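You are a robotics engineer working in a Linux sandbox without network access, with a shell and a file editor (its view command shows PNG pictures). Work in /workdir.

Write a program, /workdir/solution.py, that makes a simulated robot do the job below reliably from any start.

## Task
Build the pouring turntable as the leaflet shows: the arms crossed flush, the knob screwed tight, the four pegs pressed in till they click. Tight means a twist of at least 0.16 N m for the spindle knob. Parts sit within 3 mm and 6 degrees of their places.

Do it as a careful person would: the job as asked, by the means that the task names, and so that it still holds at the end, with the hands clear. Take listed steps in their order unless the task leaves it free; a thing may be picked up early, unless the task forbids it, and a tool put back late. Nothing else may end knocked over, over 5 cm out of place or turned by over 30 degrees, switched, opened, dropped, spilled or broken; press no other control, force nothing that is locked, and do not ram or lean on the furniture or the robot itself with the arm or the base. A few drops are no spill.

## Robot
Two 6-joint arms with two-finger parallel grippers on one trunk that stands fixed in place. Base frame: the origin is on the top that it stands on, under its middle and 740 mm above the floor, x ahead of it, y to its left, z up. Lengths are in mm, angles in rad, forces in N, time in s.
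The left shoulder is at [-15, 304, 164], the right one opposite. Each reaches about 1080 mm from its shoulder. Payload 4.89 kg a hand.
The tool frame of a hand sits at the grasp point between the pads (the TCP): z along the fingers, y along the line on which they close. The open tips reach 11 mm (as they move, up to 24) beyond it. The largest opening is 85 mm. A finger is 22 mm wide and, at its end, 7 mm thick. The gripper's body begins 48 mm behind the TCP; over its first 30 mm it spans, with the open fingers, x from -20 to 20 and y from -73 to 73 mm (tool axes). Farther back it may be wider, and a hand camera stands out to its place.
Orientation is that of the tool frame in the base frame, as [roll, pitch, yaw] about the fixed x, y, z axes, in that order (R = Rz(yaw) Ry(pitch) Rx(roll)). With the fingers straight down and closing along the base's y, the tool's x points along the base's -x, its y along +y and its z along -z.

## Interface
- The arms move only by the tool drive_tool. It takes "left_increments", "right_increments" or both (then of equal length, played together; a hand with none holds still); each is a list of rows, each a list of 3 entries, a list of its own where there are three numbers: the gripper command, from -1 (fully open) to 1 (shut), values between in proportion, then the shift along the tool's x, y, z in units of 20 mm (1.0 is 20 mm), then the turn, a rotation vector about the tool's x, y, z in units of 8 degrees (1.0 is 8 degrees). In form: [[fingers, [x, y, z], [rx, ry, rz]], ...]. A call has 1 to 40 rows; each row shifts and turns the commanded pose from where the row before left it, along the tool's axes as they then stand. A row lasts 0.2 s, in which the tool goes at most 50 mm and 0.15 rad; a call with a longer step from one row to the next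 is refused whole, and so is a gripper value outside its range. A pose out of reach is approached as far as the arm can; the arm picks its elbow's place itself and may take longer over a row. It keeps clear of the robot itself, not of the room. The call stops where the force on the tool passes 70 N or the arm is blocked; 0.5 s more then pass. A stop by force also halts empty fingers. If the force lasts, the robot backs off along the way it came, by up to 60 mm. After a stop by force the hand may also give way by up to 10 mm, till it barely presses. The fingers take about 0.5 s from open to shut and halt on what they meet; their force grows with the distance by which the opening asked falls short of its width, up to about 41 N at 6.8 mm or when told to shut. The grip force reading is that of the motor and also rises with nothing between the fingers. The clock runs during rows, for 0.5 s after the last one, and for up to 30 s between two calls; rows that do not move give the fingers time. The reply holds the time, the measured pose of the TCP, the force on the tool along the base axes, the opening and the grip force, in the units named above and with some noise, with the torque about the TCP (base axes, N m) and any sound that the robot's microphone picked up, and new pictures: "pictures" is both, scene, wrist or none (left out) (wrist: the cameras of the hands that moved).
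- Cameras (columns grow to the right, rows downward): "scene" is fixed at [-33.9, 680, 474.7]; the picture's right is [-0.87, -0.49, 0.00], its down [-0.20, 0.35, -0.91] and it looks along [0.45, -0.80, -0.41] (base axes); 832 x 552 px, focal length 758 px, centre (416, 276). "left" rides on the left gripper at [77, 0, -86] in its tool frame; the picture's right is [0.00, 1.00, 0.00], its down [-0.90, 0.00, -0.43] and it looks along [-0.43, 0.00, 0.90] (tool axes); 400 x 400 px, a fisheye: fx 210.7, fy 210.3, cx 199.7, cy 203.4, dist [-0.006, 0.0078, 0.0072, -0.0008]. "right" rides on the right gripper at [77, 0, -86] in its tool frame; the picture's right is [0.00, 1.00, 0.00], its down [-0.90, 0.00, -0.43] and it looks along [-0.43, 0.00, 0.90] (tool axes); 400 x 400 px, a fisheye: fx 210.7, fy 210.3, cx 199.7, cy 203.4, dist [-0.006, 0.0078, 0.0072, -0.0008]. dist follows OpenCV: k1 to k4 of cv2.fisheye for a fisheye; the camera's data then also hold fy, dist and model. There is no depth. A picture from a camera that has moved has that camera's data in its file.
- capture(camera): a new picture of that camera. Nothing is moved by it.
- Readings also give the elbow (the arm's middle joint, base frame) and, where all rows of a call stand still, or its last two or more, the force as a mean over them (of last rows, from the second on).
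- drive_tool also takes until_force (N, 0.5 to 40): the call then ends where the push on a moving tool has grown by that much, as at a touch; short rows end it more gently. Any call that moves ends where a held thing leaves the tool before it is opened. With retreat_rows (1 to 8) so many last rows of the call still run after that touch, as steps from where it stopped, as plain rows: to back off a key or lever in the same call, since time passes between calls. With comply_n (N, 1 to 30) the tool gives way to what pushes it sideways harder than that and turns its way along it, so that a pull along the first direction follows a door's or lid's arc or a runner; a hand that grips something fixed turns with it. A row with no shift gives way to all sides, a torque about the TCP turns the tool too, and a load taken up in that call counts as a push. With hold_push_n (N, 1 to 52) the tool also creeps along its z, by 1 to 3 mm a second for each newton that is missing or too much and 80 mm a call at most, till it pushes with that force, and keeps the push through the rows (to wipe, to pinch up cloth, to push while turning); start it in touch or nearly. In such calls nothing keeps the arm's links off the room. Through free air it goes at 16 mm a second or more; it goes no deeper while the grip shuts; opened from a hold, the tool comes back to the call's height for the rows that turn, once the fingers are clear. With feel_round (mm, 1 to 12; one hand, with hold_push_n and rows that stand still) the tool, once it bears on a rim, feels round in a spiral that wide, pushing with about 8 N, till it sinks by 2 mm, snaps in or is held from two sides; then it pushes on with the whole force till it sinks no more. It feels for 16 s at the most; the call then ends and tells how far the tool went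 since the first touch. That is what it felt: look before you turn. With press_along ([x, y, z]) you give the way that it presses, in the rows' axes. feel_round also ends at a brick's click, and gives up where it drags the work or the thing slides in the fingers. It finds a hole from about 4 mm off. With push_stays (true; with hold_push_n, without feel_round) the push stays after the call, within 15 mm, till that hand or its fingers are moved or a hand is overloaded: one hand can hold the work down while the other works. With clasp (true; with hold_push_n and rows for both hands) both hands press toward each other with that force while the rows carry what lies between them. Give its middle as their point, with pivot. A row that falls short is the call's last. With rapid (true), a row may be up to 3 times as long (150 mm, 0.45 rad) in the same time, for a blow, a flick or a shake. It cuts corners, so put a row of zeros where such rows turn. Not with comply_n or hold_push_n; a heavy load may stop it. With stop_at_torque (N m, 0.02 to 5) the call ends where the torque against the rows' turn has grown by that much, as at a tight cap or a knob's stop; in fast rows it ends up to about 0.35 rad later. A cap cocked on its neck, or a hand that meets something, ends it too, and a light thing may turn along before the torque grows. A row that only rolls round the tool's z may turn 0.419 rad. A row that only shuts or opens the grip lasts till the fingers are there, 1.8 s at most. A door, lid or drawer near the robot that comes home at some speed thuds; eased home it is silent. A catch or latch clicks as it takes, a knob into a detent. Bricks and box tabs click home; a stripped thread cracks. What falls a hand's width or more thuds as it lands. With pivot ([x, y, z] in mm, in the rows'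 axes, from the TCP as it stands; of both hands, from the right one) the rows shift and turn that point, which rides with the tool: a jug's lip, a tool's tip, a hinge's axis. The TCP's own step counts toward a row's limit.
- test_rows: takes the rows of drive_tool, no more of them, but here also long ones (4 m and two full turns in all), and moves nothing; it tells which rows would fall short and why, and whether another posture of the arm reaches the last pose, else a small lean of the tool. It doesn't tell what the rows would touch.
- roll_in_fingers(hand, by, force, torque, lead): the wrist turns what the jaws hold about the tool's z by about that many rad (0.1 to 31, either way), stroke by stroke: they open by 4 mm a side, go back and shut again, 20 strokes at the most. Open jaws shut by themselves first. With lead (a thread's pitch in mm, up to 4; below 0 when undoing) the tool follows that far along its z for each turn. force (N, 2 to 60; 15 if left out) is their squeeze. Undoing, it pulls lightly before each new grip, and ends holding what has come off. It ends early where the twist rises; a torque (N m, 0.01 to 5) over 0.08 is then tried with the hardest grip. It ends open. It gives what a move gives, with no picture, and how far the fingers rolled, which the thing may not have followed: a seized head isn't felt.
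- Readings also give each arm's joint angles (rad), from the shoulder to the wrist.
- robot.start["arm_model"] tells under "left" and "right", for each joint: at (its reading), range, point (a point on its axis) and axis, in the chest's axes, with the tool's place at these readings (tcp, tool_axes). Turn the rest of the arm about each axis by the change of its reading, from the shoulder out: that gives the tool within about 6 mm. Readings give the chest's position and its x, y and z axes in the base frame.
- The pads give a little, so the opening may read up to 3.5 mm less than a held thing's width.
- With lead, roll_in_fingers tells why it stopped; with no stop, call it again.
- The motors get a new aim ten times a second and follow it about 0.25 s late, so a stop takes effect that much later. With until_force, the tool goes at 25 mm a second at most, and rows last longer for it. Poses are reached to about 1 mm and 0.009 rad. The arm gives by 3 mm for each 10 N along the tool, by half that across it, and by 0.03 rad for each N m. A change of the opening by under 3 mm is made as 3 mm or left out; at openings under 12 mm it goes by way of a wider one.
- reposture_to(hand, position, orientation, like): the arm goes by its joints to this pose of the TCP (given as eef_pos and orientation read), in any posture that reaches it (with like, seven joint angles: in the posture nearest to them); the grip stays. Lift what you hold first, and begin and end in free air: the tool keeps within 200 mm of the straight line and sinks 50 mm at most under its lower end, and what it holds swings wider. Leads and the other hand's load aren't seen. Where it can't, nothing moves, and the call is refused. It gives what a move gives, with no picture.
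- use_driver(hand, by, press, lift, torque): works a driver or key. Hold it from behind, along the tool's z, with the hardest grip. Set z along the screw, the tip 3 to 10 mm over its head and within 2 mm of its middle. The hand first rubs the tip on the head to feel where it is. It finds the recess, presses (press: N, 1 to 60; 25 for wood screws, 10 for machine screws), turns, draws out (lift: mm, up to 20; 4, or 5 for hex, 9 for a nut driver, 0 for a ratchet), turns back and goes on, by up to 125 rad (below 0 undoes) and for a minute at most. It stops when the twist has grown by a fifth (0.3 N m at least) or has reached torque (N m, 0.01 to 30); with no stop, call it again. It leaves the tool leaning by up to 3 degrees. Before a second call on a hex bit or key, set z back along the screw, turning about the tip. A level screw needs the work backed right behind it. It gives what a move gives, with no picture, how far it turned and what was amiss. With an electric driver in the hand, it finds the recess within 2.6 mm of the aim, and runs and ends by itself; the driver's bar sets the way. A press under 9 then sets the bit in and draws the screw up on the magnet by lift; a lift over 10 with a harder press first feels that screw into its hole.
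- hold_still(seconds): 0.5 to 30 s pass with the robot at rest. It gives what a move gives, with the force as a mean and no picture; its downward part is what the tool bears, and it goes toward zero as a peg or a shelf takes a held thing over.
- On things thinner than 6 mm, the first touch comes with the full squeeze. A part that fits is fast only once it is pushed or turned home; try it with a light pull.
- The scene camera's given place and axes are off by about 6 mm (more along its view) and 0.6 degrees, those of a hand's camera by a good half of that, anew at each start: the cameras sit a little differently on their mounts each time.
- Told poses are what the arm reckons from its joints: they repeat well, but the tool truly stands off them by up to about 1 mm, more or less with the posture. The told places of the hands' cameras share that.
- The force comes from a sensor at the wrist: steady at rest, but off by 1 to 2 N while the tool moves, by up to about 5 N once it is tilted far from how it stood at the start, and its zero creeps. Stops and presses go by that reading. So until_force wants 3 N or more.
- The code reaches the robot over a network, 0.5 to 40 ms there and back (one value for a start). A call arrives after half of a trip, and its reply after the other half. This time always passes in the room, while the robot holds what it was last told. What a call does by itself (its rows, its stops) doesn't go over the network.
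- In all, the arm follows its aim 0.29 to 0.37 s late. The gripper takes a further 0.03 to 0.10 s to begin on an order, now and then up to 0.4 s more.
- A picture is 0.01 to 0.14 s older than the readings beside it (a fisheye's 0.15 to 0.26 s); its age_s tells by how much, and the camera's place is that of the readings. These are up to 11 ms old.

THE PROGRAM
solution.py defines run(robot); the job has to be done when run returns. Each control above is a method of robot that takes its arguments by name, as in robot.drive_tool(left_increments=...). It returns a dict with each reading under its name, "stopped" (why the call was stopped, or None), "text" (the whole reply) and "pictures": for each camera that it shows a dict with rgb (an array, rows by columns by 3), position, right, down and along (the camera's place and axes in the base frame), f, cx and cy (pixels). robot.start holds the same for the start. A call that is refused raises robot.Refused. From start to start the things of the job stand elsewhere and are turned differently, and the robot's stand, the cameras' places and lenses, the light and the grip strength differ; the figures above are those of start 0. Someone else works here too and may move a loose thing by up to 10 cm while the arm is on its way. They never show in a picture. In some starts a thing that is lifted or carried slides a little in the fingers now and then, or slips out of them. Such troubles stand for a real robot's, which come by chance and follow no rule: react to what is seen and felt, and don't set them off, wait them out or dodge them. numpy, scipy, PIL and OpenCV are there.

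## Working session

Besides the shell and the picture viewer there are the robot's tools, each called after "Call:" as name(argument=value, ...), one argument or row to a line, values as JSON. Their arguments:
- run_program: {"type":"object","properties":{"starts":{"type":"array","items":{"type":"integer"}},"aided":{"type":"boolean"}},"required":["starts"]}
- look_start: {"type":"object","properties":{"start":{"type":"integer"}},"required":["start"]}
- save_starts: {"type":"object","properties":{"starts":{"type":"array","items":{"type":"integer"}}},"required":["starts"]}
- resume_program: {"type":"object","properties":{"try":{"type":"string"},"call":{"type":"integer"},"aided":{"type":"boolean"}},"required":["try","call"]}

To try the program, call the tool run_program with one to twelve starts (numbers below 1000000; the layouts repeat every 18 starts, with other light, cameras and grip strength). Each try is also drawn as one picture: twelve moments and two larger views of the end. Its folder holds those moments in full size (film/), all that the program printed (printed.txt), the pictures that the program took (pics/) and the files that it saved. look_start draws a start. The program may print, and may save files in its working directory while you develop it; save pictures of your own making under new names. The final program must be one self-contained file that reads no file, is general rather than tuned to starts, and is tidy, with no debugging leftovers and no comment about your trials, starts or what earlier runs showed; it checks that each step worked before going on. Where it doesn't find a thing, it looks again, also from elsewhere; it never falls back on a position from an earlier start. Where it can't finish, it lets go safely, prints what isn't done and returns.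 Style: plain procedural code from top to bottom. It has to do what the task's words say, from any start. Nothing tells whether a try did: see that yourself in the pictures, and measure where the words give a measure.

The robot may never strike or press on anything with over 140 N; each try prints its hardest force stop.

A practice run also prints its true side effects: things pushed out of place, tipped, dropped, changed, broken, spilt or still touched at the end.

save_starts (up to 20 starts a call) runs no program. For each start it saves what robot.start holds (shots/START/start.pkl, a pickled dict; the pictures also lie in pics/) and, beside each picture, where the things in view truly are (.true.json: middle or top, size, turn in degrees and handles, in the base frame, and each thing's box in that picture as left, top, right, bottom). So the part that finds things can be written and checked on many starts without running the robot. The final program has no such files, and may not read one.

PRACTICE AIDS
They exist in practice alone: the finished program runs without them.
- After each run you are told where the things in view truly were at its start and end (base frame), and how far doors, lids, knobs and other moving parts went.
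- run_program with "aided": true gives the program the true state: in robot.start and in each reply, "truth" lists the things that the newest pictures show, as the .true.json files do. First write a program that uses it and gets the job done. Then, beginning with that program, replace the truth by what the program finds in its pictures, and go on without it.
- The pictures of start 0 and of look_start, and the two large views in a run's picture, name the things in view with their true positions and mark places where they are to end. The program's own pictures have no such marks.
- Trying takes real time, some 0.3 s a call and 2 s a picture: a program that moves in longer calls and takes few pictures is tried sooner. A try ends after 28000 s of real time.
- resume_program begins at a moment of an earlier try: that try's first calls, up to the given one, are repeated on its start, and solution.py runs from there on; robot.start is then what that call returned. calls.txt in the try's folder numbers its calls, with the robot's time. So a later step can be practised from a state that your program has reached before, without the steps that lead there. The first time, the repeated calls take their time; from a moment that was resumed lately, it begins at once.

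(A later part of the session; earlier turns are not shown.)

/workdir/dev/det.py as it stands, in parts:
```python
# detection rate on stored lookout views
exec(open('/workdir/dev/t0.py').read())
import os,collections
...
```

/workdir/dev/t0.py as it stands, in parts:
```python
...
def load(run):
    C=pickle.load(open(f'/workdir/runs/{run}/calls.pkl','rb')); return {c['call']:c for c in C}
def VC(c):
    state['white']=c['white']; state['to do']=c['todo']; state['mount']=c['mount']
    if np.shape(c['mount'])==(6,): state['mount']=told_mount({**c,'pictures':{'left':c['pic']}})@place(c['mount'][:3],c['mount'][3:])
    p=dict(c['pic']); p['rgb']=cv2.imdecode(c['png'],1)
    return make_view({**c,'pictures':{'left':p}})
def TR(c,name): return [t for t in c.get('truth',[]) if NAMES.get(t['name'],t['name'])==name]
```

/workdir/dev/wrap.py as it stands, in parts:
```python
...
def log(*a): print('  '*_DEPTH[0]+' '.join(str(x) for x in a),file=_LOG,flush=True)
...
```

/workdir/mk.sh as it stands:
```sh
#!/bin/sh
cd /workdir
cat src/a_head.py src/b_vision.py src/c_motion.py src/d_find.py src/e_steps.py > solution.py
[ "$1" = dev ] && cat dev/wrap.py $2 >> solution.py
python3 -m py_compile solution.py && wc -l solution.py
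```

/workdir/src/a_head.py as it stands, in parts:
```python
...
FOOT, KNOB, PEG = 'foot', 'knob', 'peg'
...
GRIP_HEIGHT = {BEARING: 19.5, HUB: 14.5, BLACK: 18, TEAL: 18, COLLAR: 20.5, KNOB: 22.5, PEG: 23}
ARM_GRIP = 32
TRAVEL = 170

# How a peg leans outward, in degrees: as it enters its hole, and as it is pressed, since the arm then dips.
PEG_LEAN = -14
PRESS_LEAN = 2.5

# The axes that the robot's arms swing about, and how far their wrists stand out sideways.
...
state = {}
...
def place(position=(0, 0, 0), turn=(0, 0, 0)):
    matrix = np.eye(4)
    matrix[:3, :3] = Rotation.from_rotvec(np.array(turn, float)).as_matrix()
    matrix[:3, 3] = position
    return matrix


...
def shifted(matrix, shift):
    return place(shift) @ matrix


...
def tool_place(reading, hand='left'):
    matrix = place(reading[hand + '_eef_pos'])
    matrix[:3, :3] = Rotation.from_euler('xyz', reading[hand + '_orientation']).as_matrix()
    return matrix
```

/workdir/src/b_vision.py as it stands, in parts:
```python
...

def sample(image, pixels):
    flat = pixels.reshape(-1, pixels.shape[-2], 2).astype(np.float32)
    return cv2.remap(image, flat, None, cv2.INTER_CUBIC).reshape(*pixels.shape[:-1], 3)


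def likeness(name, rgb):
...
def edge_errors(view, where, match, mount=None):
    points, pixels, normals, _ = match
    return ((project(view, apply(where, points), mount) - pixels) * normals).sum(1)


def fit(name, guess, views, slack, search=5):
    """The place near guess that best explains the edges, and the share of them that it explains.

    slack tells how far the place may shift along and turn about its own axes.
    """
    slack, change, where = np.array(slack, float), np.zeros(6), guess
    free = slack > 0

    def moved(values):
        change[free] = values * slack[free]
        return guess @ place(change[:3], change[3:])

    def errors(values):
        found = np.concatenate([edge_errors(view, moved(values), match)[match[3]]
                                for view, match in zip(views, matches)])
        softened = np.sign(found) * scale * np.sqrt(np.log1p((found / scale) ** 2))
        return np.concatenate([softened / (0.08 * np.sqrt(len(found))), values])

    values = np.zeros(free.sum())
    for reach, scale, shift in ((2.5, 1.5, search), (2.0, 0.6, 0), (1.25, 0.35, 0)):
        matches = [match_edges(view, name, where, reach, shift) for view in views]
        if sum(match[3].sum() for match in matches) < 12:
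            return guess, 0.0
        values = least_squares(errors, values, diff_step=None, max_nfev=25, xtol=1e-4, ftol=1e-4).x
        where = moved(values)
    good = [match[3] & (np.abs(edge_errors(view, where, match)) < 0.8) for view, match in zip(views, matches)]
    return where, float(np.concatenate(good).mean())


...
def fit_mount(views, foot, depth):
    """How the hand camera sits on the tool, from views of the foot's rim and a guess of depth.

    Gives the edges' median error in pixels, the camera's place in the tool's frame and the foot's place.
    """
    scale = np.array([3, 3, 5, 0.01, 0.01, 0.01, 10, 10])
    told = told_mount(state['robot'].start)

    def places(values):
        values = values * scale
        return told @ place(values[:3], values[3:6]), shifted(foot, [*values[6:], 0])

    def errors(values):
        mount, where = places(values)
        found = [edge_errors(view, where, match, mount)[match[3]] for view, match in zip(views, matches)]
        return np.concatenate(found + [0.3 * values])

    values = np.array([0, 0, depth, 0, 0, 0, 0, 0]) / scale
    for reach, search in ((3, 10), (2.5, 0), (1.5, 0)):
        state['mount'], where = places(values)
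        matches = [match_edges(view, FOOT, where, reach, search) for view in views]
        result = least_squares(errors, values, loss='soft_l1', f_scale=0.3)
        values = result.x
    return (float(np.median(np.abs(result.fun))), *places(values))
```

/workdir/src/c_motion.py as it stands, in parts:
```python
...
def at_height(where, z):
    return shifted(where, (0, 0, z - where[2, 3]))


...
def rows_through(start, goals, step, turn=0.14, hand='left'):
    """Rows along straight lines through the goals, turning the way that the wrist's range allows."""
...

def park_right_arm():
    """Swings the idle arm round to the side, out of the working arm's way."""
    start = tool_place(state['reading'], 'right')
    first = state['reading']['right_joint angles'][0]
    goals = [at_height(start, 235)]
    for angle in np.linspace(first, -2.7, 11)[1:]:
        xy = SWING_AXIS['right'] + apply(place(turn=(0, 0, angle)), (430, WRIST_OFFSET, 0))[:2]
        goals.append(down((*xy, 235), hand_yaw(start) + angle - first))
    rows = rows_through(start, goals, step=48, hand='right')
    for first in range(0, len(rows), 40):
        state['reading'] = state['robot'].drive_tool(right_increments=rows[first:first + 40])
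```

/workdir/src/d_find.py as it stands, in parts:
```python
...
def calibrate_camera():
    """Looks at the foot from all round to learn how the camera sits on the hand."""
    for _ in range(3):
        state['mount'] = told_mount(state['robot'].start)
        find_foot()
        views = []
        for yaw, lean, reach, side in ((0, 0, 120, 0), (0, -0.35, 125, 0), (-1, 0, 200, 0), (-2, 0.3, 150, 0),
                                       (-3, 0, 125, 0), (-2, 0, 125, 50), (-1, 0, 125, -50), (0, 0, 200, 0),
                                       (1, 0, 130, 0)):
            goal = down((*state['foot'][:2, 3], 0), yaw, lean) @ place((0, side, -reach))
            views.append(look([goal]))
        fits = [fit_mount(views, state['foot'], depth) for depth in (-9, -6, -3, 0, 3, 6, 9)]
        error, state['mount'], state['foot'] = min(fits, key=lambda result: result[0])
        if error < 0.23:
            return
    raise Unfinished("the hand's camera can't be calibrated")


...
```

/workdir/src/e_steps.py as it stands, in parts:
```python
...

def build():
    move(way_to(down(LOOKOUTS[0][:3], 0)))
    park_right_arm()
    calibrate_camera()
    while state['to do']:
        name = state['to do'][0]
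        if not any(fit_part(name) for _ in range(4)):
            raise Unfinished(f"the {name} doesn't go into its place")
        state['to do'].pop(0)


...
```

```bash
cd /workdir && python3 - <<'E'
import pickle,glob,json,numpy as np
np.set_printoptions(suppress=True,precision=2,linewidth=200)
for s in sorted(map(int,[p.split('/')[1] for p in glob.glob('shots/*')])):
    d=pickle.load(open(f'shots/{s}/start.pkl','rb'))
    t=json.load(open(f'shots/{s}/pics/000_scene.true.json'))
    t=t if isinstance(t,list) else t.get('things',t)
    lf=[x for x in t if 'leaflet' in x['name']]
    print(s,s%18,'L',d['left_eef_pos'],np.round(d['left_orientation'],2),'R',d['right_eef_pos'],np.round(d['right_orientation'],2),'leaf',lf[0]['centre'] if lf else None, lf[0]['size'] if lf else None,lf[0]['yaw'] if lf else None)
E
```

```text
0 0 L [474.6, -8.4, 298.5] [ 3.14  0.   -3.14] R [295.1, -770.1, 312.4] [-3.14 -0.    3.14] leaf [596.0, -11.0, 133.0] [420.0, 193.0, 265.0] -92.0
1 1 L [539.3, 155.0, 254.2] [-3.14  0.   -3.14] R [502.8, -391.5, 223.2] [3.14 0.   3.14] leaf [594.0, 77.0, 133.0] [420.0, 193.0, 265.0] -89.0
2 2 L [474.4, -14.1, 265.9] [ 3.14 -0.    3.14] R [399.2, -394.3, 312.8] [-3.14  0.    3.14] leaf [571.0, -21.0, 133.0] [420.0, 193.0, 265.0] -88.0
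3 3 L [561.0, 10.1, 252.5] [3.14 0.   3.14] R [489.6, -521.9, 253.3] [3.14 0.   3.14] leaf [580.0, 52.0, 133.0] [420.0, 193.0, 265.0] -89.0
4 4 L [560.8, 28.1, 222.7] [-3.14  0.    3.14] R [301.8, -244.7, 327.4] [ 3.14  0.   -3.14] leaf [560.0, -45.0, 133.0] [420.0, 193.0, 265.0] -87.0
5 5 L [560.7, 22.8, 221.9] [ 3.14  0.   -3.14] R [404.4, -388.9, 279.4] [-3.14  0.   -3.14] leaf [591.0, -31.0, 133.0] [420.0, 193.0, 265.0] -88.0
6 6 L [559.2, 49.0, 223.0] [-3.14  0.   -3.14] R [304.1, -364.7, 321.5] [ 3.14  0.   -3.14] leaf [586.0, 46.0, 133.0] [420.0, 193.0, 265.0] -90.0
7 7 L [474.6, -4.8, 256.4] [-3.14  0.   -3.14] R [431.0, -450.7, 264.7] [-3.14  0.    3.14] leaf [594.0, 22.0, 133.0] [420.0, 193.0, 265.0] -90.0
8 8 L [598.5, 5.9, 293.1] [ 3.14  0.   -3.14] R [522.1, -429.9, 223.0] [3.14 0.   3.14] leaf [542.0, -6.0, 133.0] [420.0, 193.0, 265.0] -92.0
9 9 L [560.8, 35.8, 304.7] [-3.14  0.   -3.14] R [260.6, -287.8, 350.9] [ 3.14  0.   -3.14] leaf [576.0, 40.0, 133.0] [420.0, 193.0, 265.0] -95.0
10 10 L [559.5, 40.4, 285.4] [3.14 0.   3.14] R [523.3, -405.3, 223.5] [-3.14  0.   -3.14] leaf [599.0, 15.0, 133.0] [420.0, 193.0, 265.0] -90.0
11 11 L [473.1, -40.6, 296.0] [ 3.14  0.   -3.14] R [398.5, -499.0, 246.3] [-3.14  0.   -3.14] leaf [599.0, 15.0, 133.0] [420.0, 193.0, 265.0] -90.0
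12 12 L [552.8, -97.6, 280.1] [-3.14  0.   -3.14] R [272.3, -389.6, 348.1] [-3.14  0.   -3.14] leaf [585.0, -95.0, 133.0] [420.0, 193.0, 265.0] -94.0
13 13 L [561.0, -4.0, 223.3] [-3.14  0.   -3.14] R [279.7, -269.4, 332.7] [-3.14  0.   -3.14] leaf [598.0, 8.0, 133.0] [420.0, 193.0, 265.0] -89.0
14 14 L [554.6, 85.6, 222.8] [ 3.14  0.   -3.14] R [278.4, -270.8, 340.6] [3.14 0.   3.14] leaf [571.0, -62.0, 133.0] [420.0, 193.0, 265.0] -87.0
15 15 L [561.2, -7.6, 307.4] [-3.14  0.   -3.14] R [539.4, -512.0, 254.8] [3.14 0.   3.14] leaf [599.0, 15.0, 133.0] [420.0, 193.0, 265.0] -90.0
16 16 L [556.7, 70.6, 222.7] [ 3.14  0.   -3.14] R [408.9, -384.6, 274.5] [3.14 0.   3.14] leaf [593.0, 22.0, 133.0] [420.0, 193.0, 265.0] -90.0
17 17 L [473.4, -31.7, 222.7] [ 3.14  0.   -3.14] R [529.0, -592.3, 251.7] [ 3.14  0.   -3.14] leaf [584.0, -85.0, 133.0] [420.0, 193.0, 265.0] -92.0
32 14 L [551.8, 98.9, 277.7] [ 3.14  0.   -3.14] R [276.1, -273.3, 329.2] [-3.14  0.   -3.14] leaf [571.0, -62.0, 133.0] [420.0, 193.0, 265.0] -87.0
45 9 L [560.6, -13.2, 222.7] [-3.14  0.   -3.14] R [275.7, -273.7, 351.9] [-3.14  0.   -3.14] leaf [576.0, 40.0, 133.0] [420.0, 193.0, 265.0] -95.0
46 10 L [557.4, 60.3, 270.6] [3.14 0.   3.14] R [618.9, -491.7, 222.6] [3.14 0.   3.14] leaf [599.0, 15.0, 133.0] [420.0, 193.0, 265.0] -90.0
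47 11 L [474.5, -21.4, 296.9] [ 3.14  0.   -3.14] R [276.2, -272.8, 340.0] [-3.14  0.    3.14] leaf [599.0, 15.0, 133.0] [420.0, 193.0, 265.0] -90.0
48 12 L [473.4, -28.3, 287.0] [-3.14  0.    3.14] R [447.3, -662.0, 279.3] [-3.14  0.    3.14] leaf [585.0, -95.0, 133.0] [420.0, 193.0, 265.0] -94.0
49 13 L [474.6, 8.8, 298.4] [3.14 0.   3.14] R [519.6, -489.8, 272.2] [3.14 0.   3.14] leaf [598.0, 8.0, 133.0] [420.0, 193.0, 265.0] -89.0
50 14 L [642.4, 79.7, 268.1] [-3.14  0.   -3.14] R [283.8, -265.2, 328.7] [ 3.14  0.   -3.14] leaf [571.0, -62.0, 133.0] [420.0, 193.0, 265.0] -87.0
51 15 L [560.0, 28.9, 222.5] [-3.14  0.   -3.14] R [388.0, -452.6, 302.5] [-3.14  0.   -3.14] leaf [599.0, 15.0, 133.0] [420.0, 193.0, 265.0] -90.0
52 16 L [559.2, 42.9, 222.9] [-3.14  0.    3.14] R [417.0, -443.6, 245.6] [-3.14  0.    3.14] leaf [593.0, 22.0, 133.0] [420.0, 193.0, 265.0] -90.0
53 17 L [472.5, -44.7, 222.2] [ 3.14 -0.   -3.14] R [394.0, -399.9, 274.2] [ 3.14  0.   -3.14] leaf [584.0, -85.0, 133.0] [420.0, 193.0, 265.0] -92.0
54 0 L [472.2, -47.4, 254.7] [ 3.14 -0.   -3.14] R [284.5, -762.3, 300.5] [-3.14  0.    3.14] leaf [596.0, -11.0, 133.0] [420.0, 193.0, 265.0] -92.0
55 1 L [557.3, 65.5, 268.2] [3.14 0.   3.14] R [537.9, -302.6, 247.6] [ 3.14  0.   -3.14] leaf [594.0, 77.0, 133.0] [420.0, 193.0, 265.0] -89.0
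56 2 L [559.8, 44.3, 272.0] [3.14 0.   3.14] R [411.9, -471.4, 279.5] [3.14 0.   3.14] leaf [571.0, -21.0, 133.0] [420.0, 193.0, 265.0] -88.0
```

View /workdir/runs/020_start50/film/00_0s.png

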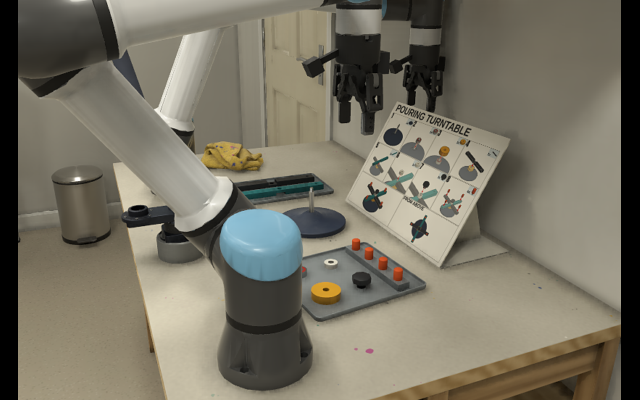

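```bash
cd /workdir && cut -c1-200 runs/020_start48/log.txt | grep -v -E "test_rows|-> \[\]" | sed -n 10,130p
```

```text
  #9 drive [10, 'wrist'] t23 [338.4, -89.8, 125.4] y-114.5 F[-1.0, 0.2, 0.0] gap85.3
  #10 drive [10, 'wrist'] t26 [250.2, -95.6, 124.1] y-57.3 F[0.8, 0.7, 0.4] gap85.3
  #11 drive [10, 'wrist'] t29 [292.7, -69.0, 200.5] y-0.2 F[-0.1, 0.3, -0.3] gap85.3
  #12 drive [10, 'wrist'] t31 [292.5, -68.9, 129.5] y57.5 F[0.1, 0.4, 1.1] gap85.3
<< calibrate_camera  -> None
>> fit_part [ball bearing]
  >> thread_on [ball bearing]
    >> pick_up [ball bearing]
        #13 drive [23, 'wrist'] t38 [290.2, -300.6, 199.9] y-89.7 F[0.3, 0.5, 0.7] gap85.3
             fit fit_upright ball bearing [<194.3,-245.1,10.0 h0.0 t0.0>, 0.95] col 1.00
             fit fit_upright ball bearing [<349.0,-234.0,10.0 h0.0 t0.0>, 0.39] col 0.25
             fit fit_upright ball bearing [<349.1,-234.0,10.0 h0.0 t0.0>, 0.39] col 0.26
             fit fit_upright ball bearing [<349.1,-233.9,10.0 h0.0 t0.0>, 0.39] col 0.25
             fit fit_upright ball bearing [<349.1,-233.9,10.0 h0.0 t0.0>, 0.39] col 0.26
             fit fit_upright ball bearing [<346.3,-290.0,10.0 h0.0 t0.0>, 0.24] col 0.23
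        == spot_parts [view, ball bearing, 4] -> [<194.3,-245.1,10.0 h0.0 t0.0>]
             fit fit_upright hub disc [<193.5,-346.3,12.0 h0.0 t0.0>, 0.95] col 1.00
        == spot_parts [view, hub disc, 4] -> [<193.5,-346.3,12.0 h0.0 t0.0>]
             fit fit_upright nylon collar [<270.2,-249.7,9.0 h0.0 t0.0>, 1.00] col 0.86
             fit fit_upright nylon collar [<174.2,-436.4,9.0 h0.0 t0.0>, 0.00] col 0.47
             fit fit_upright nylon collar [<420.2,-434.9,9.0 h0.0 t0.0>, 0.00] col 0.41
             fit fit_upright nylon collar [<430.7,-419.9,9.0 h0.0 t0.0>, 0.00] col 0.65
             fit fit_upright nylon collar [<292.7,-74.9,9.0 h0.0 t0.0>, 0.00] col 0.73
             fit fit_upright nylon collar [<274.7,-73.4,9.0 h0.0 t0.0>, 0.00] col 0.76
        == spot_parts [view, nylon collar, 4] -> [<270.2,-249.7,9.0 h0.0 t0.0>]
             fit fit_upright knob [<274.3,-351.5,16.5 h-2.8 t0.0>, 1.00] col 0.99
             fit fit_upright knob [<411.1,-445.0,16.5 h0.0 t0.0>, 0.00] col 0.67
             fit fit_upright knob [<420.2,-80.0,16.5 h4.4 t0.0>, 0.39] col 0.87
             fit fit_upright knob [<357.4,-80.9,16.5 h37.4 t0.0>, 0.44] col 0.70
             fit fit_upright knob [<80.8,-345.1,16.5 h13.2 t0.0>, 0.30] col 1.00
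             fit fit_upright knob [<375.4,-218.5,16.5 h28.2 t0.0>, 0.45] col 0.57
        == spot_parts [view, knob, 4] -> [<274.3,-351.5,16.5 h-2.8 t0.0>]
             fit fit_upright peg [<345.0,-285.3,24.0 h0.0 t0.0>, 1.00] col 1.00
             fit fit_upright peg [<348.3,-233.9,24.0 h0.0 t0.0>, 1.00] col 1.00
             fit fit_upright peg [<341.8,-336.6,24.0 h0.0 t0.0>, 0.95] col 1.00
             fit fit_upright peg [<339.0,-387.5,24.0 h0.0 t0.0>, 0.91] col 1.00
             fit fit_upright peg [<188.6,-350.5,24.0 h0.0 t0.0>, 0.20] col 0.00
             fit fit_upright peg [<197.9,-339.4,24.0 h0.0 t0.0>, 0.00] col 0.35
        == spot_parts [view, peg, 7] -> [<345.0,-285.3,24.0 h0.0 t0.0>, <348.3,-233.9,24.0 h0.0 t0.0>, <341.8,-336.6,24.0 h0.0 t0.0>, <339.0,-387.5,24.0 h0.0 t0.0>]
      == find_part [ball bearing] -> <194.3,-245.1,10.0 h0.0 t0.0>
      >> reach_round [ball bearing, <194.3,-245.1,10.0 h0.0 t0.0>, []]
        == choose_yaw [ball bearing, <194.3,-245.1,10.0 h0.0 t0.0>, []] -> -1.57
        #15 drive [8, 'wrist'] t47 [194.4, -245.2, 74.6] y-90.1 F[-0.9, 0.8, 0.2] gap46.4
             truth ball bearing [196.0, -251.0, 10.0] yaw 90.0 tilt 0 in tool [-5.6  1.5 64.6]
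           fit fit_upright ball bearing [<188.9,-254.5,10.0 h0.0 t0.0>, 0.70] col 1.00
        #16 drive [1] t48 [189.5, -254.6, 64.1] y-90.1 F[-0.2, 0.7, 0.8] gap46.4
        #17 drive [4, 8] t50 [187.9, -254.3, 30.0] y-90.1 F[-0.1, 0.6, 0.2] gap46.4
        #18 drive [2, 'wrist'] t50 [188.3, -254.0, 30.2] y-90.1 F[-0.5, 0.3, 0.0] gap46.4
             truth ball bearing [195.0, -251.0, 10.0] yaw 90.0 tilt 0 in tool [ 3.   6.8 20.2]
           fit fit_upright ball bearing [<187.2,-255.9,10.0 h0.0 t0.0>, 0.39] col 1.00
           fit fit_upright ball bearing [<187.7,-252.1,15.5 h0.0 t0.0>, 0.93] col 1.00
      << reach_round  -> <187.7,-252.1,15.5 h0.0 t0.0>
      #19 drive [4, 'wrist'] t52 [188.4, -254.0, 30.1] y-90.1 F[-0.2, 0.2, 0.4] gap32.1
           truth ball bearing [189.0, -251.0, 10.0] yaw 91.0 tilt 1 in tool [ 3.   0.7 20.1]
         fit fit_upright ball bearing [<185.9,-251.6,15.5 h0.0 t0.0>, 0.32] col 0.36
      #20 drive [3] t54 [188.2, -254.3, 49.8] y-90.1 F[-0.1, 0.4, -0.2] gap32.1
    << pick_up  -> <2.4,-2.5,14.6 h-180.0 t179.7>
    >> hover_over_spindle [ball bearing, <2.4,-2.5,14.6 h-180.0 t179.7>, -1.57]
      #21 drive [13, 'wrist'] t57 [293.9, -76.3, 143.5] y-90.1 F[0.2, 1.0, 0.0] gap32.1
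           truth ball bearing [294.0, -73.0, 124.0] yaw 91.0 tilt 1 in tool [ 3.3  0.2 19.5]
           fit see_held ball bearing [<291.3,-73.9,128.7 h-90.1 t0.4>, 0.29] col 0.39
           fit see_held ball bearing [<291.3,-73.8,128.9 h-90.1 t0.0>, 0.28] col 0.39
      == see_held [ball bearing, view, <2.4,-2.5,14.6 h-180.0 t179.7>] -> [<2.4,-2.5,14.6 h-180.0 t179.7>, False]
    << hover_over_spindle  -> None
    >> put_back [ball bearing]
      #22 drive [6, 15] t59 [294.2, -76.2, 169.5] y-90.1 F[0.7, 0.8, 0.0] gap32.1
      #23 drive [10] t62 [189.2, -254.5, 60.5] y-90.1 F[0.4, 0.4, 0.0] gap32.1
      #24 drive [7, 4] t64 [188.6, -254.0, 30.0] y-90.1 F[0.3, 0.0, 0.0] gap32.1
      #25 drive [3] t65 [188.6, -254.0, 29.9] y-90.1 F[0.1, 0.0, 0.1] gap45.9
      #26 drive [7] t67 [188.4, -253.8, 150.7] y-90.1 F[0.4, 0.2, 0.7] gap45.9
    << put_back  -> None
      #27 drive [10, 'wrist'] t70 [291.2, -73.4, 149.7] y-90.1 F[-0.3, -0.1, 0.5] gap45.9
      == see_foot [view] -> False
         fit shows_seated ball bearing [<293.2,-74.1,52.2 h-90.0 t0.0>, 0.13] col 0.00
    == shows_seated [ball bearing, -1.57] -> False
  << thread_on  -> False
<< fit_part  -> False
>> fit_part [ball bearing]
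  >> thread_on [ball bearing]
    >> pick_up [ball bearing]
        #28 drive [9, 'wrist'] t72 [290.6, -300.3, 199.6] y-89.6 F[0.0, 0.6, -0.1] gap85.3
             fit fit_upright ball bearing [<186.8,-244.4,10.0 h0.0 t0.0>, 0.97] col 1.00
             fit fit_upright ball bearing [<349.4,-289.4,10.0 h0.0 t0.0>, 0.21] col 0.70
             fit fit_upright ball bearing [<349.4,-234.5,10.0 h0.0 t0.0>, 0.36] col 0.39
             fit fit_upright ball bearing [<344.2,-343.7,10.0 h0.0 t0.0>, 0.25] col 0.38
             fit fit_upright ball bearing [<339.5,-402.7,10.0 h0.0 t0.0>, 0.33] col 0.20
             fit fit_upright ball bearing [<163.9,-233.9,10.0 h0.0 t0.0>, 0.21] col 0.01
        == spot_parts [view, ball bearing, 4] -> [<186.8,-244.4,10.0 h0.0 t0.0>]
             fit fit_upright hub disc [<193.5,-346.1,12.0 h0.0 t0.0>, 0.95] col 1.00
        == spot_parts [view, hub disc, 4] -> [<193.5,-346.1,12.0 h0.0 t0.0>]
             fit fit_upright nylon collar [<270.2,-249.4,9.0 h0.0 t0.0>, 1.00] col 0.85
             fit fit_upright nylon collar [<174.2,-437.0,9.0 h0.0 t0.0>, 0.00] col 0.46
             fit fit_upright nylon collar [<421.7,-435.5,9.0 h0.0 t0.0>, 0.00] col 0.44
             fit fit_upright nylon collar [<429.2,-419.0,9.0 h0.0 t0.0>, 0.00] col 0.63
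             fit fit_upright nylon collar [<280.7,-75.5,9.0 h0.0 t0.0>, 0.00] col 0.74
             fit fit_upright nylon collar [<421.7,-404.0,9.0 h0.0 t0.0>, 0.00] col 0.62
        == spot_parts [view, nylon collar, 4] -> [<270.2,-249.4,9.0 h0.0 t0.0>]
             fit fit_upright knob [<274.2,-351.3,16.5 h-3.5 t0.0>, 1.00] col 0.99
             fit fit_upright knob [<411.1,-444.0,16.5 h0.0 t0.0>, 0.00] col 0.60
             fit fit_upright knob [<414.0,-90.3,16.5 h-7.8 t0.0>, 0.36] col 0.88
             fit fit_upright knob [<359.4,-81.8,16.5 h39.1 t0.0>, 0.41] col 0.74
             fit fit_upright knob [<80.3,-344.7,16.5 h3.8 t0.0>, 0.27] col 1.00
             fit fit_upright knob [<375.5,-219.7,16.5 h17.3 t0.0>, 0.43] col 0.57
        == spot_parts [view, knob, 4] -> [<274.2,-351.3,16.5 h-3.5 t0.0>]
             fit fit_upright peg [<348.1,-233.8,24.0 h0.0 t0.0>, 1.00] col 1.00
             fit fit_upright peg [<348.1,-233.8,24.0 h0.0 t0.0>, 1.00] col 1.00
             fit fit_upright peg [<344.9,-285.0,24.0 h0.0 t0.0>, 1.00] col 1.00
             fit fit_upright peg [<341.8,-336.4,24.0 h0.0 t0.0>, 0.95] col 1.00
             fit fit_upright peg [<338.8,-387.3,24.0 h0.0 t0.0>, 0.89] col 1.00
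             fit fit_upright peg [<197.9,-339.8,24.0 h0.0 t0.0>, 0.00] col 0.26
        == spot_parts [view, peg, 7] -> [<348.1,-233.8,24.0 h0.0 t0.0>, <344.9,-285.0,24.0 h0.0 t0.0>, <341.8,-336.4,24.0 h0.0 t0.0>, <338.8,-387.3,24.0 h0.0 t0.0>]
      == find_part [ball bearing] -> <186.8,-244.4,10.0 h0.0 t0.0>
      >> reach_round [ball bearing, <186.8,-244.4,10.0 h0.0 t0.0>, []]
        == choose_yaw [ball bearing, <186.8,-244.4,10.0 h0.0 t0.0>, []] -> -1.57
        #30 drive [9, 'wrist'] t81 [187.5, -244.1, 75.0] y-90.1 F[0.7, 1.1, 0.9] gap46.4
             truth ball bearing [189.0, -251.0, 10.0] yaw 91.0 tilt 0 in tool [-6.8  1.5 65. ]
           fit fit_upright ball bearing [<181.2,-254.5,10.0 h0.0 t0.0>, 0.70] col 1.00
        #31 drive [1] t82 [181.1, -254.3, 63.9] y-90.1 F[-0.2, 0.4, 0.2] gap46.4
        #32 drive [4, 8] t84 [181.2, -254.7, 29.7] y-90.1 F[-0.3, 0.3, 0.5] gap46.4
        #33 drive [2, 'wrist'] t85 [181.2, -254.8, 29.8] y-90.1 F[-0.2, 0.2, 0.3] gap46.4
             truth ball bearing [189.0, -251.0, 10.0] yaw 91.0 tilt 0 in tool [ 3.8  7.8 19.8]
```

```bash
cd /workdir && cut -c1-200 runs/020_start48/log.txt | sed -n 1,14p; tail -2 runs/020_start48/log.txt; grep -h "^mount" runs/01[45]*/log.txt runs/020*/log.txt | tr '\n' ' '; cat dev/t0.py; python3 - <<'E'
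import pickle
C=pickle.load(open('/workdir/runs/020_start48/calls.pkl','rb'))
for c in C[:14]:
    print(c['call'],[(t['centre']) for t in c.get('truth',[]) if 'foot' in t['name']])
E
```

```text
#1 drive [5] t2 [329.7, 0.4, 239.5] y-0.0 F[0.0, 0.4, -0.4] gap85.3
#2 drive [21] t6 [330.0, 0.3, 239.5] y-0.0 F[0.0, 0.5, -0.4] gap85.3
>> calibrate_camera []
  #3 drive [3, 'wrist'] t8 [330.1, 0.3, 240.6] y-0.0 F[0.1, 0.3, 0.2] gap85.3
  #4 drive [6, 'wrist'] t10 [292.3, -69.0, 119.8] y-0.0 F[0.5, 1.3, 0.9] gap85.3
  #5 drive [5, 'wrist'] t11 [249.7, -69.1, 117.4] y0.0 F[0.5, -1.1, -0.9] gap85.3
  #6 drive [12, 'wrist'] t14 [293.3, -69.3, 200.1] y-57.2 F[0.5, 0.6, -0.6] gap85.3
  #7 drive [12, 'wrist'] t18 [273.7, -108.8, 142.8] y-114.7 F[0.3, 0.1, 0.5] gap85.3
  #8 drive [12, 'wrist'] t21 [291.8, -69.3, 125.0] y-171.8 F[-0.1, 0.0, 0.7] gap85.3
  #9 drive [10, 'wrist'] t23 [338.4, -89.8, 125.4] y-114.5 F[-1.0, 0.2, 0.0] gap85.3
  #10 drive [10, 'wrist'] t26 [250.2, -95.6, 124.1] y-57.3 F[0.8, 0.7, 0.4] gap85.3
  #11 drive [10, 'wrist'] t29 [292.7, -69.0, 200.5] y-0.2 F[-0.1, 0.3, -0.3] gap85.3
  #12 drive [10, 'wrist'] t31 [292.5, -68.9, 129.5] y57.5 F[0.1, 0.4, 1.1] gap85.3
<< calibrate_camera  -> None
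#109 drive [14] t261 [330.3, 0.2, 239.2] y0.1 F[0.2, 0.8, -0.6] gap45.9
mount [ 75.04  -3.11 -84.06]
mount [ 79.87  -0.27 -85.95] mount [ 77.78  -0.78 -86.41] mount [ 77.86   2.11 -90.51] mount [ 78.61   2.88 -83.65] mount [ 77.2   -3.09 -89.13] mount [ 74.23   0.55 -88.14] mount [ 78.78  -2.56 -90.74] mount [ 78.87   3.11 -83.88] mount [ 78.02  -0.02 -80.68] mount [ 76.31   1.44 -83.17] mount [ 74.79  -3.06 -84.47] mount [ 76.18  -1.97 -87.68] mount [ 78.83   2.05 -86.  ] mount [ 82.1    1.4  -89.27] mount [ 76.34  -3.04 -94.2 ] mount [ 80.62  -3.05 -84.74] mount [ 75.27   0.2  -85.08] mount [ 79.51  -0.73 -86.41] mount [ 73.75  -3.09 -81.06] mount [ 71.14  -0.93 -81.67] mount [ 77.5    0.63 -83.19] mount [ 74.19  -2.49 -90.69] mount [ 84.44  -2.   -88.87] mount [ 77.65  -2.43 -81.57] mount [ 77.87   3.83 -87.62] mount [ 76.75  -0.61 -85.47] mount [ 74.3   -2.54 -81.47] mount [ 75.04  -3.11 -84.06] mount [ 78.73  -2.08 -89.68] mount [ 77.4   -0.42 -86.4 ] mount [ 78.31   1.96 -85.07] mount [ 76.15   0.66 -80.  ] mount [ 78.07  -1.44 -88.05] mount [ 78.06   0.99 -85.72] mount [ 78.61   0.19 -87.18] mount [ 75.88  -0.93 -79.7 ] import pickle,sys,time,json,glob
exec(open('/workdir/src/a_head.py').read()+''.join(open(f).read() for f in sorted(glob.glob('/workdir/src/[b-z]_*.py'))))
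state.update({'mount':np.zeros(6),'white':None})
np.set_printoptions(suppress=True,precision=2,linewidth=220)
NAMES={'spindle foot':FOOT,'spindle knob':KNOB,'canvas peg':PEG}
def V(l,gap=85): return make_view({'pictures':{'left':l['pic']},'left_eef_pos':l['p'],'left_orientation':l['o'],'left_finger_gap':gap})
def VF(f,gap):
    c=json.load(open(f[:-4]+'.json')); c['rgb']=cv2.imread(f)[:,:,::-1].copy()
    A=Rotation.from_matrix(np.array([c['right'],c['down'],c['along']]).T).as_matrix(); M=np.array([[0,1,0],[-0.9026,0,-0.4305],[-0.4305,0,0.9026]]).T
    R=A@M.T; p=np.array(c['position'])-R@np.array([77,0,-86.])
    return make_view({'pictures':{'left':c},'left_eef_pos':p,'left_orientation':Rotation.from_matrix(R).as_euler('xyz'),'left_finger_gap':gap})
def draw(view,items,sc=3,crop=None,text=''):
    im=cv2.resize(np.asarray(view['lens']['rgb'])[:,:,::-1],None,fx=sc,fy=sc,interpolation=cv2.INTER_CUBIC)
    for n,w in items:
        m=match_edges(view,n,w,1.25); e=edge_errors(view,w,m); px=project(view,apply(w,m[0]))
        for u,ok in zip(px,m[3]&(abs(e)<0.8)): cv2.circle(im,tuple(np.round((u+0.5)*sc-0.5).astype(int).tolist()),1,(0,255,0) if ok else (255,0,255),-1)
    if crop is not None:
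        x,y,h=[int(v) for v in crop]; x=min(max(x,h),400-h); y=min(max(y,h),400-h); im=im[(y-h)*sc:(y+h)*sc,(x-h)*sc:(x+h)*sc].copy()
    cv2.putText(im,text,(4,14),0,0.45,(0,255,255)); return im
def sheet(f,ims,cols):
    ims=list(ims)
    while len(ims)%cols: ims.append(ims[0]*0)
    cv2.imwrite(f,np.vstack([np.hstack(ims[i:i+cols]) for i in range(0,len(ims),cols)]))
def load(run):
    C=pickle.load(open(f'/workdir/runs/{run}/calls.pkl','rb')); return {c['call']:c for c in C}
def VC(c):
    state['white']=c['white']; state['to do']=c['todo']; state['mount']=c['mount']
    if np.shape(c['mount'])==(6,): state['mount']=told_mount({**c,'pictures':{'left':c['pic']}})@place(c['mount'][:3],c['mount'][3:])
    p=dict(c['pic']); p['rgb']=cv2.imdecode(c['png'],1)
    return make_view({**c,'pictures':{'left':p}})
def TR(c,name): return [t for t in c.get('truth',[]) if NAMES.get(t['name'],t['name'])==name]
1 [[295.0, -68.0, 49.0]]
2 [[295.0, -68.0, 49.0]]
3 [[295.0, -68.0, 49.0]]
4 [[376.0, -12.0, 49.0]]
5 [[376.0, -12.0, 49.0]]
6 [[376.0, -12.0, 49.0]]
7 [[376.0, -12.0, 49.0]]
8 [[376.0, -12.0, 49.0]]
9 [[376.0, -12.0, 49.0]]
10 [[376.0, -12.0, 49.0]]
11 [[376.0, -12.0, 49.0]]
12 [[376.0, -12.0, 49.0]]
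13 [[376.0, -12.0, 49.0]]
15 [[376.0, -12.0, 49.0]]
```

```bash
cd /workdir && python3 - <<'E'
import re
p='src/b_vision.py'; s=open(p).read()
s=s.replace('''def sample(image, pixels):
    flat = pixels.reshape(-1, pixels.shape[-2], 2).astype(np.float32)
    return cv2.remap(image, flat, None, cv2.INTER_CUBIC).reshape(*pixels.shape[:-1], 3)
''','''def sample(image, pixels):
    count = pixels.size // 2
    block = np.resize(pixels.astype(np.float32), (count // 256 + 1, 256, 2))
    return cv2.remap(image, block, None, cv2.INTER_CUBIC).reshape(-1, 3)[:count].reshape(*pixels.shape[:-1], 3)
''')
s=s.replace('''    good = [match[3] & (np.abs(edge_errors(view, where, match)) < 0.8) for view, match in zip(views, matches)]
    return where, float(np.concatenate(good).mean())
''','''    good = [match[3] & (np.abs(edge_errors(view, where, match)) < 0.8) for view, match in zip(views, matches)]
    return where, float(np.concatenate(good).mean())
''')
open(p,'w').write(s)
E
cat > dev/cal.py <<'E'
exec(open('/workdir/dev/t0.py').read())
import re
for r in sorted(glob.glob('/workdir/runs/01[45]_*')+glob.glob('/workdir/runs/020_*')):
    L=open(r+'/log.txt').read()
    if '<< calibrate_camera' not in L: continue
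    seg=L[:L.index('<< calibrate_camera')]
    ids=[int(x) for x in re.findall(r'#(\d+) drive',seg)][-9:]
    C=load(r.split('/')[-1])
    later=[c for k,c in C.items() if k>ids[-1] and 'pic' in c][0]
    views=[VC(C[i]) for i in ids]; state['mount']=later['mount']
    tr=TR(C[ids[-1]],FOOT)
    if not tr: continue
    w=place(tr[0]['centre']) if 'start48' not in r else place((293,-69,49))
    w,q=fit(FOOT,w,views,(2,2,0,0,0,0),0)
    print(r.split('/')[-1],len(re.findall(r'#(\d+) drive',seg)),'all %.2f'%q,np.array([fit(FOOT,w,[v],(.01,.01,0,0,0,0),0)[1] for v in views]))
E
python3 dev/cal.py
```

```text
014_start19 12 all 0.99 [1.   0.97 1.   1.   1.   0.99 0.99 1.   1.  ]
014_start20 12 all 0.99 [1.   0.94 1.   1.   1.   0.98 0.98 1.   1.  ]
014_start21 12 all 1.00 [1.   0.97 1.   1.   1.   0.98 1.   1.   1.  ]
014_start23 12 all 0.99 [1.   0.96 1.   1.   1.   0.99 0.99 1.   1.  ]
014_start24 12 all 0.97 [1.   0.8  1.   0.99 1.   0.99 0.99 1.   1.  ]
014_start25 12 all 0.99 [1.   0.97 1.   1.   0.99 0.98 1.   1.   1.  ]
014_start26 12 all 0.99 [1.   0.95 1.   1.   1.   1.   0.98 1.   1.  ]
014_start27 12 all 0.99 [1.   0.97 1.   0.99 1.   0.97 0.99 1.   1.  ]
014_start29 22 all 1.00 [1.   0.99 1.   1.   1.   1.   0.99 1.   1.  ]
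014_start30 22 all 0.99 [1.   0.97 1.   1.   1.   0.99 0.98 1.   1.  ]
014_start31 22 all 0.99 [1.   0.95 1.   1.   1.   0.98 0.98 1.   1.  ]
014_start32 12 all 0.99 [1.   0.96 1.   1.   1.   0.99 0.99 1.   1.  ]
015_start33 12 all 1.00 [1.   0.97 1.   1.   1.   0.99 0.99 1.   1.  ]
015_start34 12 all 0.99 [1.   0.94 1.   1.   1.   0.99 0.98 1.   1.  ]
015_start35 12 all 1.00 [1.   0.97 1.   1.   1.   1.   1.   1.   1.  ]
015_start36 12 all 0.99 [1.   0.96 0.98 0.99 0.98 0.99 0.97 1.   1.  ]
015_start37 12 all 0.99 [1.   0.97 1.   1.   1.   0.98 0.98 1.   1.  ]
015_start38 12 all 0.99 [1.   0.93 1.   1.   1.   0.98 0.99 1.   1.  ]
015_start39 12 all 0.99 [1.   0.97 1.   1.   1.   0.99 0.98 1.   1.  ]
015_start40 12 all 1.00 [1.   0.97 1.   1.   1.   0.99 0.99 1.   1.  ]
015_start41 12 all 1.00 [1.   0.98 1.   1.   1.   0.98 0.99 1.   1.  ]
015_start42 12 all 0.99 [1.   0.97 1.   0.99 1.   0.98 0.99 1.   1.  ]
015_start43 12 all 0.99 [1.   0.97 1.   0.99 0.99 0.98 0.99 1.   1.  ]
015_start44 12 all 0.99 [1.   0.97 1.   1.   1.   0.99 0.99 1.   1.  ]
020_start45 12 all 0.99 [1.   0.97 1.   0.99 1.   0.96 0.99 1.   1.  ]
020_start46 12 all 0.99 [1.   0.97 1.   1.   1.   0.98 0.98 1.   1.  ]
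020_start47 12 all 0.99 [1.   0.97 1.   1.   1.   0.98 0.98 1.   1.  ]
020_start48 12 all 0.00 [0. 0. 0. 0. 0. 0. 0. 0. 0.]
020_start49 12 all 0.99 [1.   0.97 1.   1.   1.   0.98 0.99 1.   1.  ]
020_start51 12 all 0.99 [1.   0.93 1.   1.   1.   0.99 0.99 1.   1.  ]
020_start52 12 all 0.99 [1.   0.97 0.99 1.   1.   0.99 0.97 1.   1.  ]
020_start53 22 all 0.98 [1.   0.82 1.   1.   1.   0.98 0.98 1.   1.  ]
020_start54 12 all 0.99 [1.   0.97 0.99 0.99 0.99 0.99 0.98 1.   1.  ]
020_start55 12 all 0.98 [1.   0.88 1.   1.   1.   0.98 0.98 1.   1.  ]
020_start56 12 all 0.99 [1.   0.91 1.   1.   1.   0.99 0.99 1.   1.  ]
```

```bash
cd /workdir && python3 - <<'E'
p='src/b_vision.py'; s=open(p).read()
s=s.replace('''    Gives the edges' median error in pixels, the camera's place in the tool's frame and the foot's place.
''','''    Gives the edges' mean error in pixels (1 at most), the camera's place in the tool's frame and the foot's place.
''')
s=s.replace('''        result = least_squares(errors, values, loss='soft_l1', f_scale=0.3)
        values = result.x
    return (float(np.median(np.abs(result.fun))), *places(values))
''','''        values = least_squares(errors, values, loss='soft_l1', f_scale=0.3).x
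    mount, where = places(values)
    misses = [np.where(match[3], edge_errors(view, where, match, mount), 1) for view, match in zip(views, matches)]
    return float(np.minimum(np.abs(np.concatenate(misses)), 1).mean()), mount, where
''')
open(p,'w').write(s)
p='src/d_find.py'; s=open(p).read()
s=s.replace("if error < 0.23:","if error < 0.35:")
open(p,'w').write(s)
p='src/c_motion.py'; s=open(p).read()
s=s.replace('''def park_right_arm():''','''def draw_back(hand):
    """Lifts a hand that starts by the leaflet over its top edge and brings it back in front of it."""
    start = tool_place(state['reading'], hand)
    if start[0, 3] > BEFORE_LEAFLET:
        raised = at_height(start, max(start[2, 3], OVER_LEAFLET))
        rows = rows_through(start, [raised, shifted(raised, (BEFORE_LEAFLET - start[0, 3], 0, 0))], step=30, hand=hand)
        state['reading'] = state['robot'].drive_tool(**{hand + '_increments': rows})


def park_right_arm():''')
open(p,'w').write(s)
p='src/a_head.py'; s=open(p).read()
s=s.replace('''ARM_GRIP = 32
TRAVEL = 170
''','''ARM_GRIP = 32

# The TCP's height for crossing the work and for crossing the leaflet, and an x in front of the leaflet.
TRAVEL = 170
OVER_LEAFLET = 310
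BEFORE_LEAFLET = 450
''')
open(p,'w').write(s)
p='src/e_steps.py'; s=open(p).read()
s=s.replace('''def build():
''','''def build():
    draw_back('left')
    draw_back('right')
''')
open(p,'w').write(s)
E
cat > dev/cal.py <<'E'
exec(open('/workdir/dev/t0.py').read())
import re
for r in sorted(glob.glob('/workdir/runs/014_start2[479]')+glob.glob('/workdir/runs/020_*')):
    L=open(r+'/log.txt').read()
    if '<< calibrate_camera' not in L: continue
    seg=L[:L.index('<< calibrate_camera')]
    al=[int(x) for x in re.findall(r'#(\d+) drive',seg)]
    C=load(r.split('/')[-1])
    later=[c for k,c in C.items() if k>al[-1] and 'pic' in c][0]
    for ids in ([al[3:12]]+([al[-9:]] if len(al)>12 else [])):
        views=[VC(C[i]) for i in ids]
        c=C[ids[0]]
        class R: start={**c,'pictures':{'left':c['pic']}}
        state['robot']=R
        foot=place((*c['left_eef_pos'][:2],49))
        fits=[fit_mount(views,foot,d) for d in (-9,-6,-3,0,3,6,9)]
        b=min(fits,key=lambda f:f[0])
        print(r.split('/')[-1],np.array([f[0] for f in fits]),b[1][:3,3],later['mount'][:3,3])
E
python3 dev/cal.py
```

```text
014_start24 [0.15 0.15 0.15 0.14 0.34 0.66 0.67] [ 77.2   -3.1  -89.13] [ 77.2   -3.09 -89.13]
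014_start27 [0.16 0.16 0.16 0.16 0.16 0.16 0.57] [ 78.89   3.09 -83.87] [ 78.87   3.11 -83.88]
014_start29 [0.93 0.94 0.94 0.94 0.94 0.93 0.93] [ 68.96   6.85 -83.83] [ 78.02  -0.02 -80.68]
014_start29 [0.26 0.14 0.14 0.14 0.14 0.14 0.25] [ 78.02  -0.02 -80.68] [ 78.02  -0.02 -80.68]
020_start45 [0.13 0.13 0.13 0.13 0.13 0.54 0.74] [ 77.86   3.82 -87.62] [ 77.87   3.83 -87.62]
020_start46 [0.16 0.16 0.16 0.16 0.16 0.16 0.68] [ 76.74  -0.6  -85.47] [ 76.75  -0.61 -85.47]
020_start47 [0.24 0.13 0.13 0.13 0.13 0.13 0.13] [ 74.3   -2.56 -81.47] [ 74.3   -2.54 -81.47]
020_start48 [0.99 0.99 0.99 0.99 0.99 0.99 0.99] [ 74.13   0.82 -80.73] [ 75.04  -3.11 -84.06]
020_start49 [0.15 0.15 0.15 0.15 0.57 0.65 0.7 ] [ 78.73  -2.08 -89.68] [ 78.73  -2.08 -89.68]
020_start51 [0.16 0.16 0.15 0.16 0.16 0.43 0.6 ] [ 78.32   1.96 -85.07] [ 78.31   1.96 -85.07]
020_start52 [0.16 0.34 0.16 0.16 0.16 0.16 0.16] [ 76.15   0.67 -80.  ] [ 76.15   0.66 -80.  ]
020_start53 [0.96 0.97 0.95 0.96 0.96 0.96 0.95] [ 76.79  -3.53 -83.81] [ 78.07  -1.44 -88.05]
020_start53 [0.17 0.17 0.17 0.17 0.17 0.59 0.7 ] [ 78.08  -1.45 -88.04] [ 78.07  -1.44 -88.05]
020_start54 [0.19 0.19 0.19 0.19 0.19 0.56 0.65] [ 78.08   0.97 -85.71] [ 78.06   0.99 -85.72]
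020_start55 [0.17 0.17 0.17 0.17 0.17 0.64 0.69] [ 78.6    0.18 -87.18] [ 78.61   0.19 -87.18]
020_start56 [0.3  0.16 0.15 0.15 0.15 0.15 0.15] [ 75.85  -0.94 -79.72] [ 75.88  -0.93 -79.7 ]
```

```bash
cd /workdir && sed -i 's/if error < 0.35:/if error < 0.28:/' src/d_find.py && ./mk.sh dev
```

```text
1055 solution.py
```

Call:
run_program(
  starts=[48,50,46],
  aided=true,
)

```text
start 48: the program ran to its end; ended at 201 s after 70 calls; force stops 0; side effects: none; picture: runs/022_start48/film.png
truly, at the start (base frame, mm): spindle foot middle [295.0, -68.0, 49.0], turned -18.0 degrees; ball bearing middle [196.0, -251.0, 10.0], turned 90.0 degrees; hub disc middle [202.0, -351.0, 12.0], turned 90.0 degrees; nylon collar middle [271.0, -250.0, 9.0], turned 90.0 degrees; black arm middle [313.0, 288.0, 12.0], turned 170.0 degrees; teal arm middle [302.0, 219.0, 12.0], turned 170.0 degrees; spindle knob middle [282.0, -350.0, 17.0], turned 90.0 degrees; canvas peg middle [346.0, -230.0, 24.0], turned 90.0 degrees; canvas peg middle [347.0, -280.0, 24.0], turned 90.0 degrees; canvas peg middle [347.0, -330.0, 24.0], turned 90.0 degrees; canvas peg middle [347.0, -380.0, 24.0], turned 90.0 degrees; turntable leaflet middle [585.0, -95.0, 133.0], turned -94.0 degrees; turntable arms tray middle [307.0, 253.0, 6.0], turned -100.0 degrees; turntable parts tray middle [272.0, -305.0, 9.0], turned -90.0 degrees
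truly, at the end (base frame, mm): spindle foot middle [295.0, -68.0, 49.0], turned -18.0 degrees; ball bearing middle [296.0, -68.0, 40.0], turned 90.0 degrees; hub disc middle [295.0, -68.0, 54.0], turned 112.0 degrees; nylon collar middle [271.0, -250.0, 9.0], turned 90.0 degrees; black arm middle [327.0, 305.0, 16.0], turned 178.0 degrees; teal arm middle [302.0, 219.0, 12.0], turned 170.0 degrees; spindle knob middle [282.0, -350.0, 17.0], turned 90.0 degrees; canvas peg middle [346.0, -230.0, 24.0], turned 90.0 degrees; canvas peg middle [347.0, -280.0, 24.0], turned 90.0 degrees; canvas peg middle [347.0, -330.0, 24.0], turned 90.0 degrees; canvas peg middle [347.0, -380.0, 24.0], turned 90.0 degrees; turntable leaflet middle [585.0, -95.0, 133.0], turned -94.0 degrees; turntable arms tray middle [308.0, 253.0, 6.0], turned -100.0 degrees; turntable parts tray middle [272.0, -305.0, 9.0], turned -90.0 degrees
Not finished: the black arm can't be found. Still to fit: black arm, teal arm, nylon collar, knob, peg, peg, peg, peg.
left ['black arm', 'teal arm', 'nylon collar', 'knob', 'peg', 'peg', 'peg', 'peg'] clock 200.6 calls 70 pics 40

start 50: the program ran to its end; ended at 550 s after 217 calls; force stops 0; side effects: none; picture: runs/022_start50/film.png
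truly, at the start (base frame, mm): spindle foot middle [324.0, 39.0, 49.0], turned 108.0 degrees; ball bearing middle [203.0, -194.0, 10.0], turned 97.0 degrees; hub disc middle [220.0, -292.0, 12.0], turned 97.0 degrees; nylon collar middle [277.0, -185.0, 9.0], turned 97.0 degrees; black arm middle [317.0, 332.0, 12.0], turned -180.0 degrees; teal arm middle [317.0, 262.0, 12.0], turned -180.0 degrees; spindle knob middle [299.0, -283.0, 17.0], turned 97.0 degrees; canvas peg middle [349.0, -156.0, 24.0], turned 97.0 degrees; canvas peg middle [355.0, -206.0, 24.0], turned 97.0 degrees; canvas peg middle [361.0, -255.0, 24.0], turned 97.0 degrees; canvas peg middle [367.0, -305.0, 24.0], turned 97.0 degrees; turntable leaflet middle [571.0, -62.0, 133.0], turned -87.0 degrees; turntable parts tray middle [284.0, -239.0, 9.0], turned -83.0 degrees
truly, at the end (base frame, mm): spindle foot middle [324.0, 39.0, 49.0], turned 108.0 degrees; hub disc middle [324.0, 40.0, 54.0], turned 124.0 degrees; nylon collar middle [324.0, 39.0, 83.0], turned 97.0 degrees; black arm middle [324.0, 39.0, 70.0], turned 134.0 degrees; teal arm middle [324.0, 39.0, 70.0], turned -136.0 degrees; spindle knob middle [324.0, 39.0, 101.0], turned 151.0 degrees; canvas peg middle [243.0, -39.0, 84.0], turned 52.0 degrees; canvas peg middle [246.0, 120.0, 84.0], turned -64.0 degrees; canvas peg middle [403.0, -41.0, 85.0], turned 142.0 degrees; turntable leaflet middle [571.0, -62.0, 133.0], turned -87.0 degrees; turntable parts tray middle [284.0, -239.0, 9.0], turned -83.0 degrees; turntable arms tray middle [317.0, 297.0, 6.0], turned -90.0 degrees
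left [] clock 550.2 calls 217 pics 66

start 46: the program ran to its end; ended at 586 s after 238 calls; force stops 0; side effects: none; picture: runs/022_start46/film.png
truly, at the start (base frame, mm): spindle foot middle [366.0, 14.0, 49.0], turned -153.0 degrees; ball bearing middle [191.0, -215.0, 10.0], turned 98.0 degrees; hub disc middle [210.0, -314.0, 12.0], turned 98.0 degrees; nylon collar middle [265.0, -205.0, 9.0], turned 98.0 degrees; black arm middle [327.0, 323.0, 12.0], turned -179.0 degrees; teal arm middle [328.0, 253.0, 12.0], turned -179.0 degrees; spindle knob middle [290.0, -302.0, 17.0], turned 98.0 degrees; canvas peg middle [336.0, -174.0, 24.0], turned 98.0 degrees; canvas peg middle [344.0, -223.0, 24.0], turned 98.0 degrees; canvas peg middle [351.0, -273.0, 24.0], turned 98.0 degrees; canvas peg middle [358.0, -322.0, 24.0], turned 98.0 degrees; turntable leaflet middle [599.0, 15.0, 133.0], turned -90.0 degrees; turntable arms tray middle [327.0, 288.0, 6.0], turned -89.0 degrees
truly, at the end (base frame, mm): spindle foot middle [365.0, 14.0, 49.0], turned -153.0 degrees; hub disc middle [366.0, 15.0, 54.0], turned 111.0 degrees; black arm middle [366.0, 15.0, 70.0], turned 135.0 degrees; teal arm middle [365.0, 15.0, 70.0], turned -135.0 degrees; spindle knob middle [365.0, 14.0, 101.0], turned 153.0 degrees; canvas peg middle [445.0, -65.0, 84.0], turned 143.0 degrees; canvas peg middle [286.0, 94.0, 85.0], turned -61.0 degrees; canvas peg middle [286.0, -65.0, 84.0], turned 54.0 degrees; turntable leaflet middle [599.0, 15.0, 133.0], turned -90.0 degrees; turntable parts tray middle [273.0, -259.0, 9.0], turned -82.0 degrees; turntable arms tray middle [327.0, 288.0, 6.0], turned -89.0 degrees
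left [] clock 585.8 calls 238 pics 69
```

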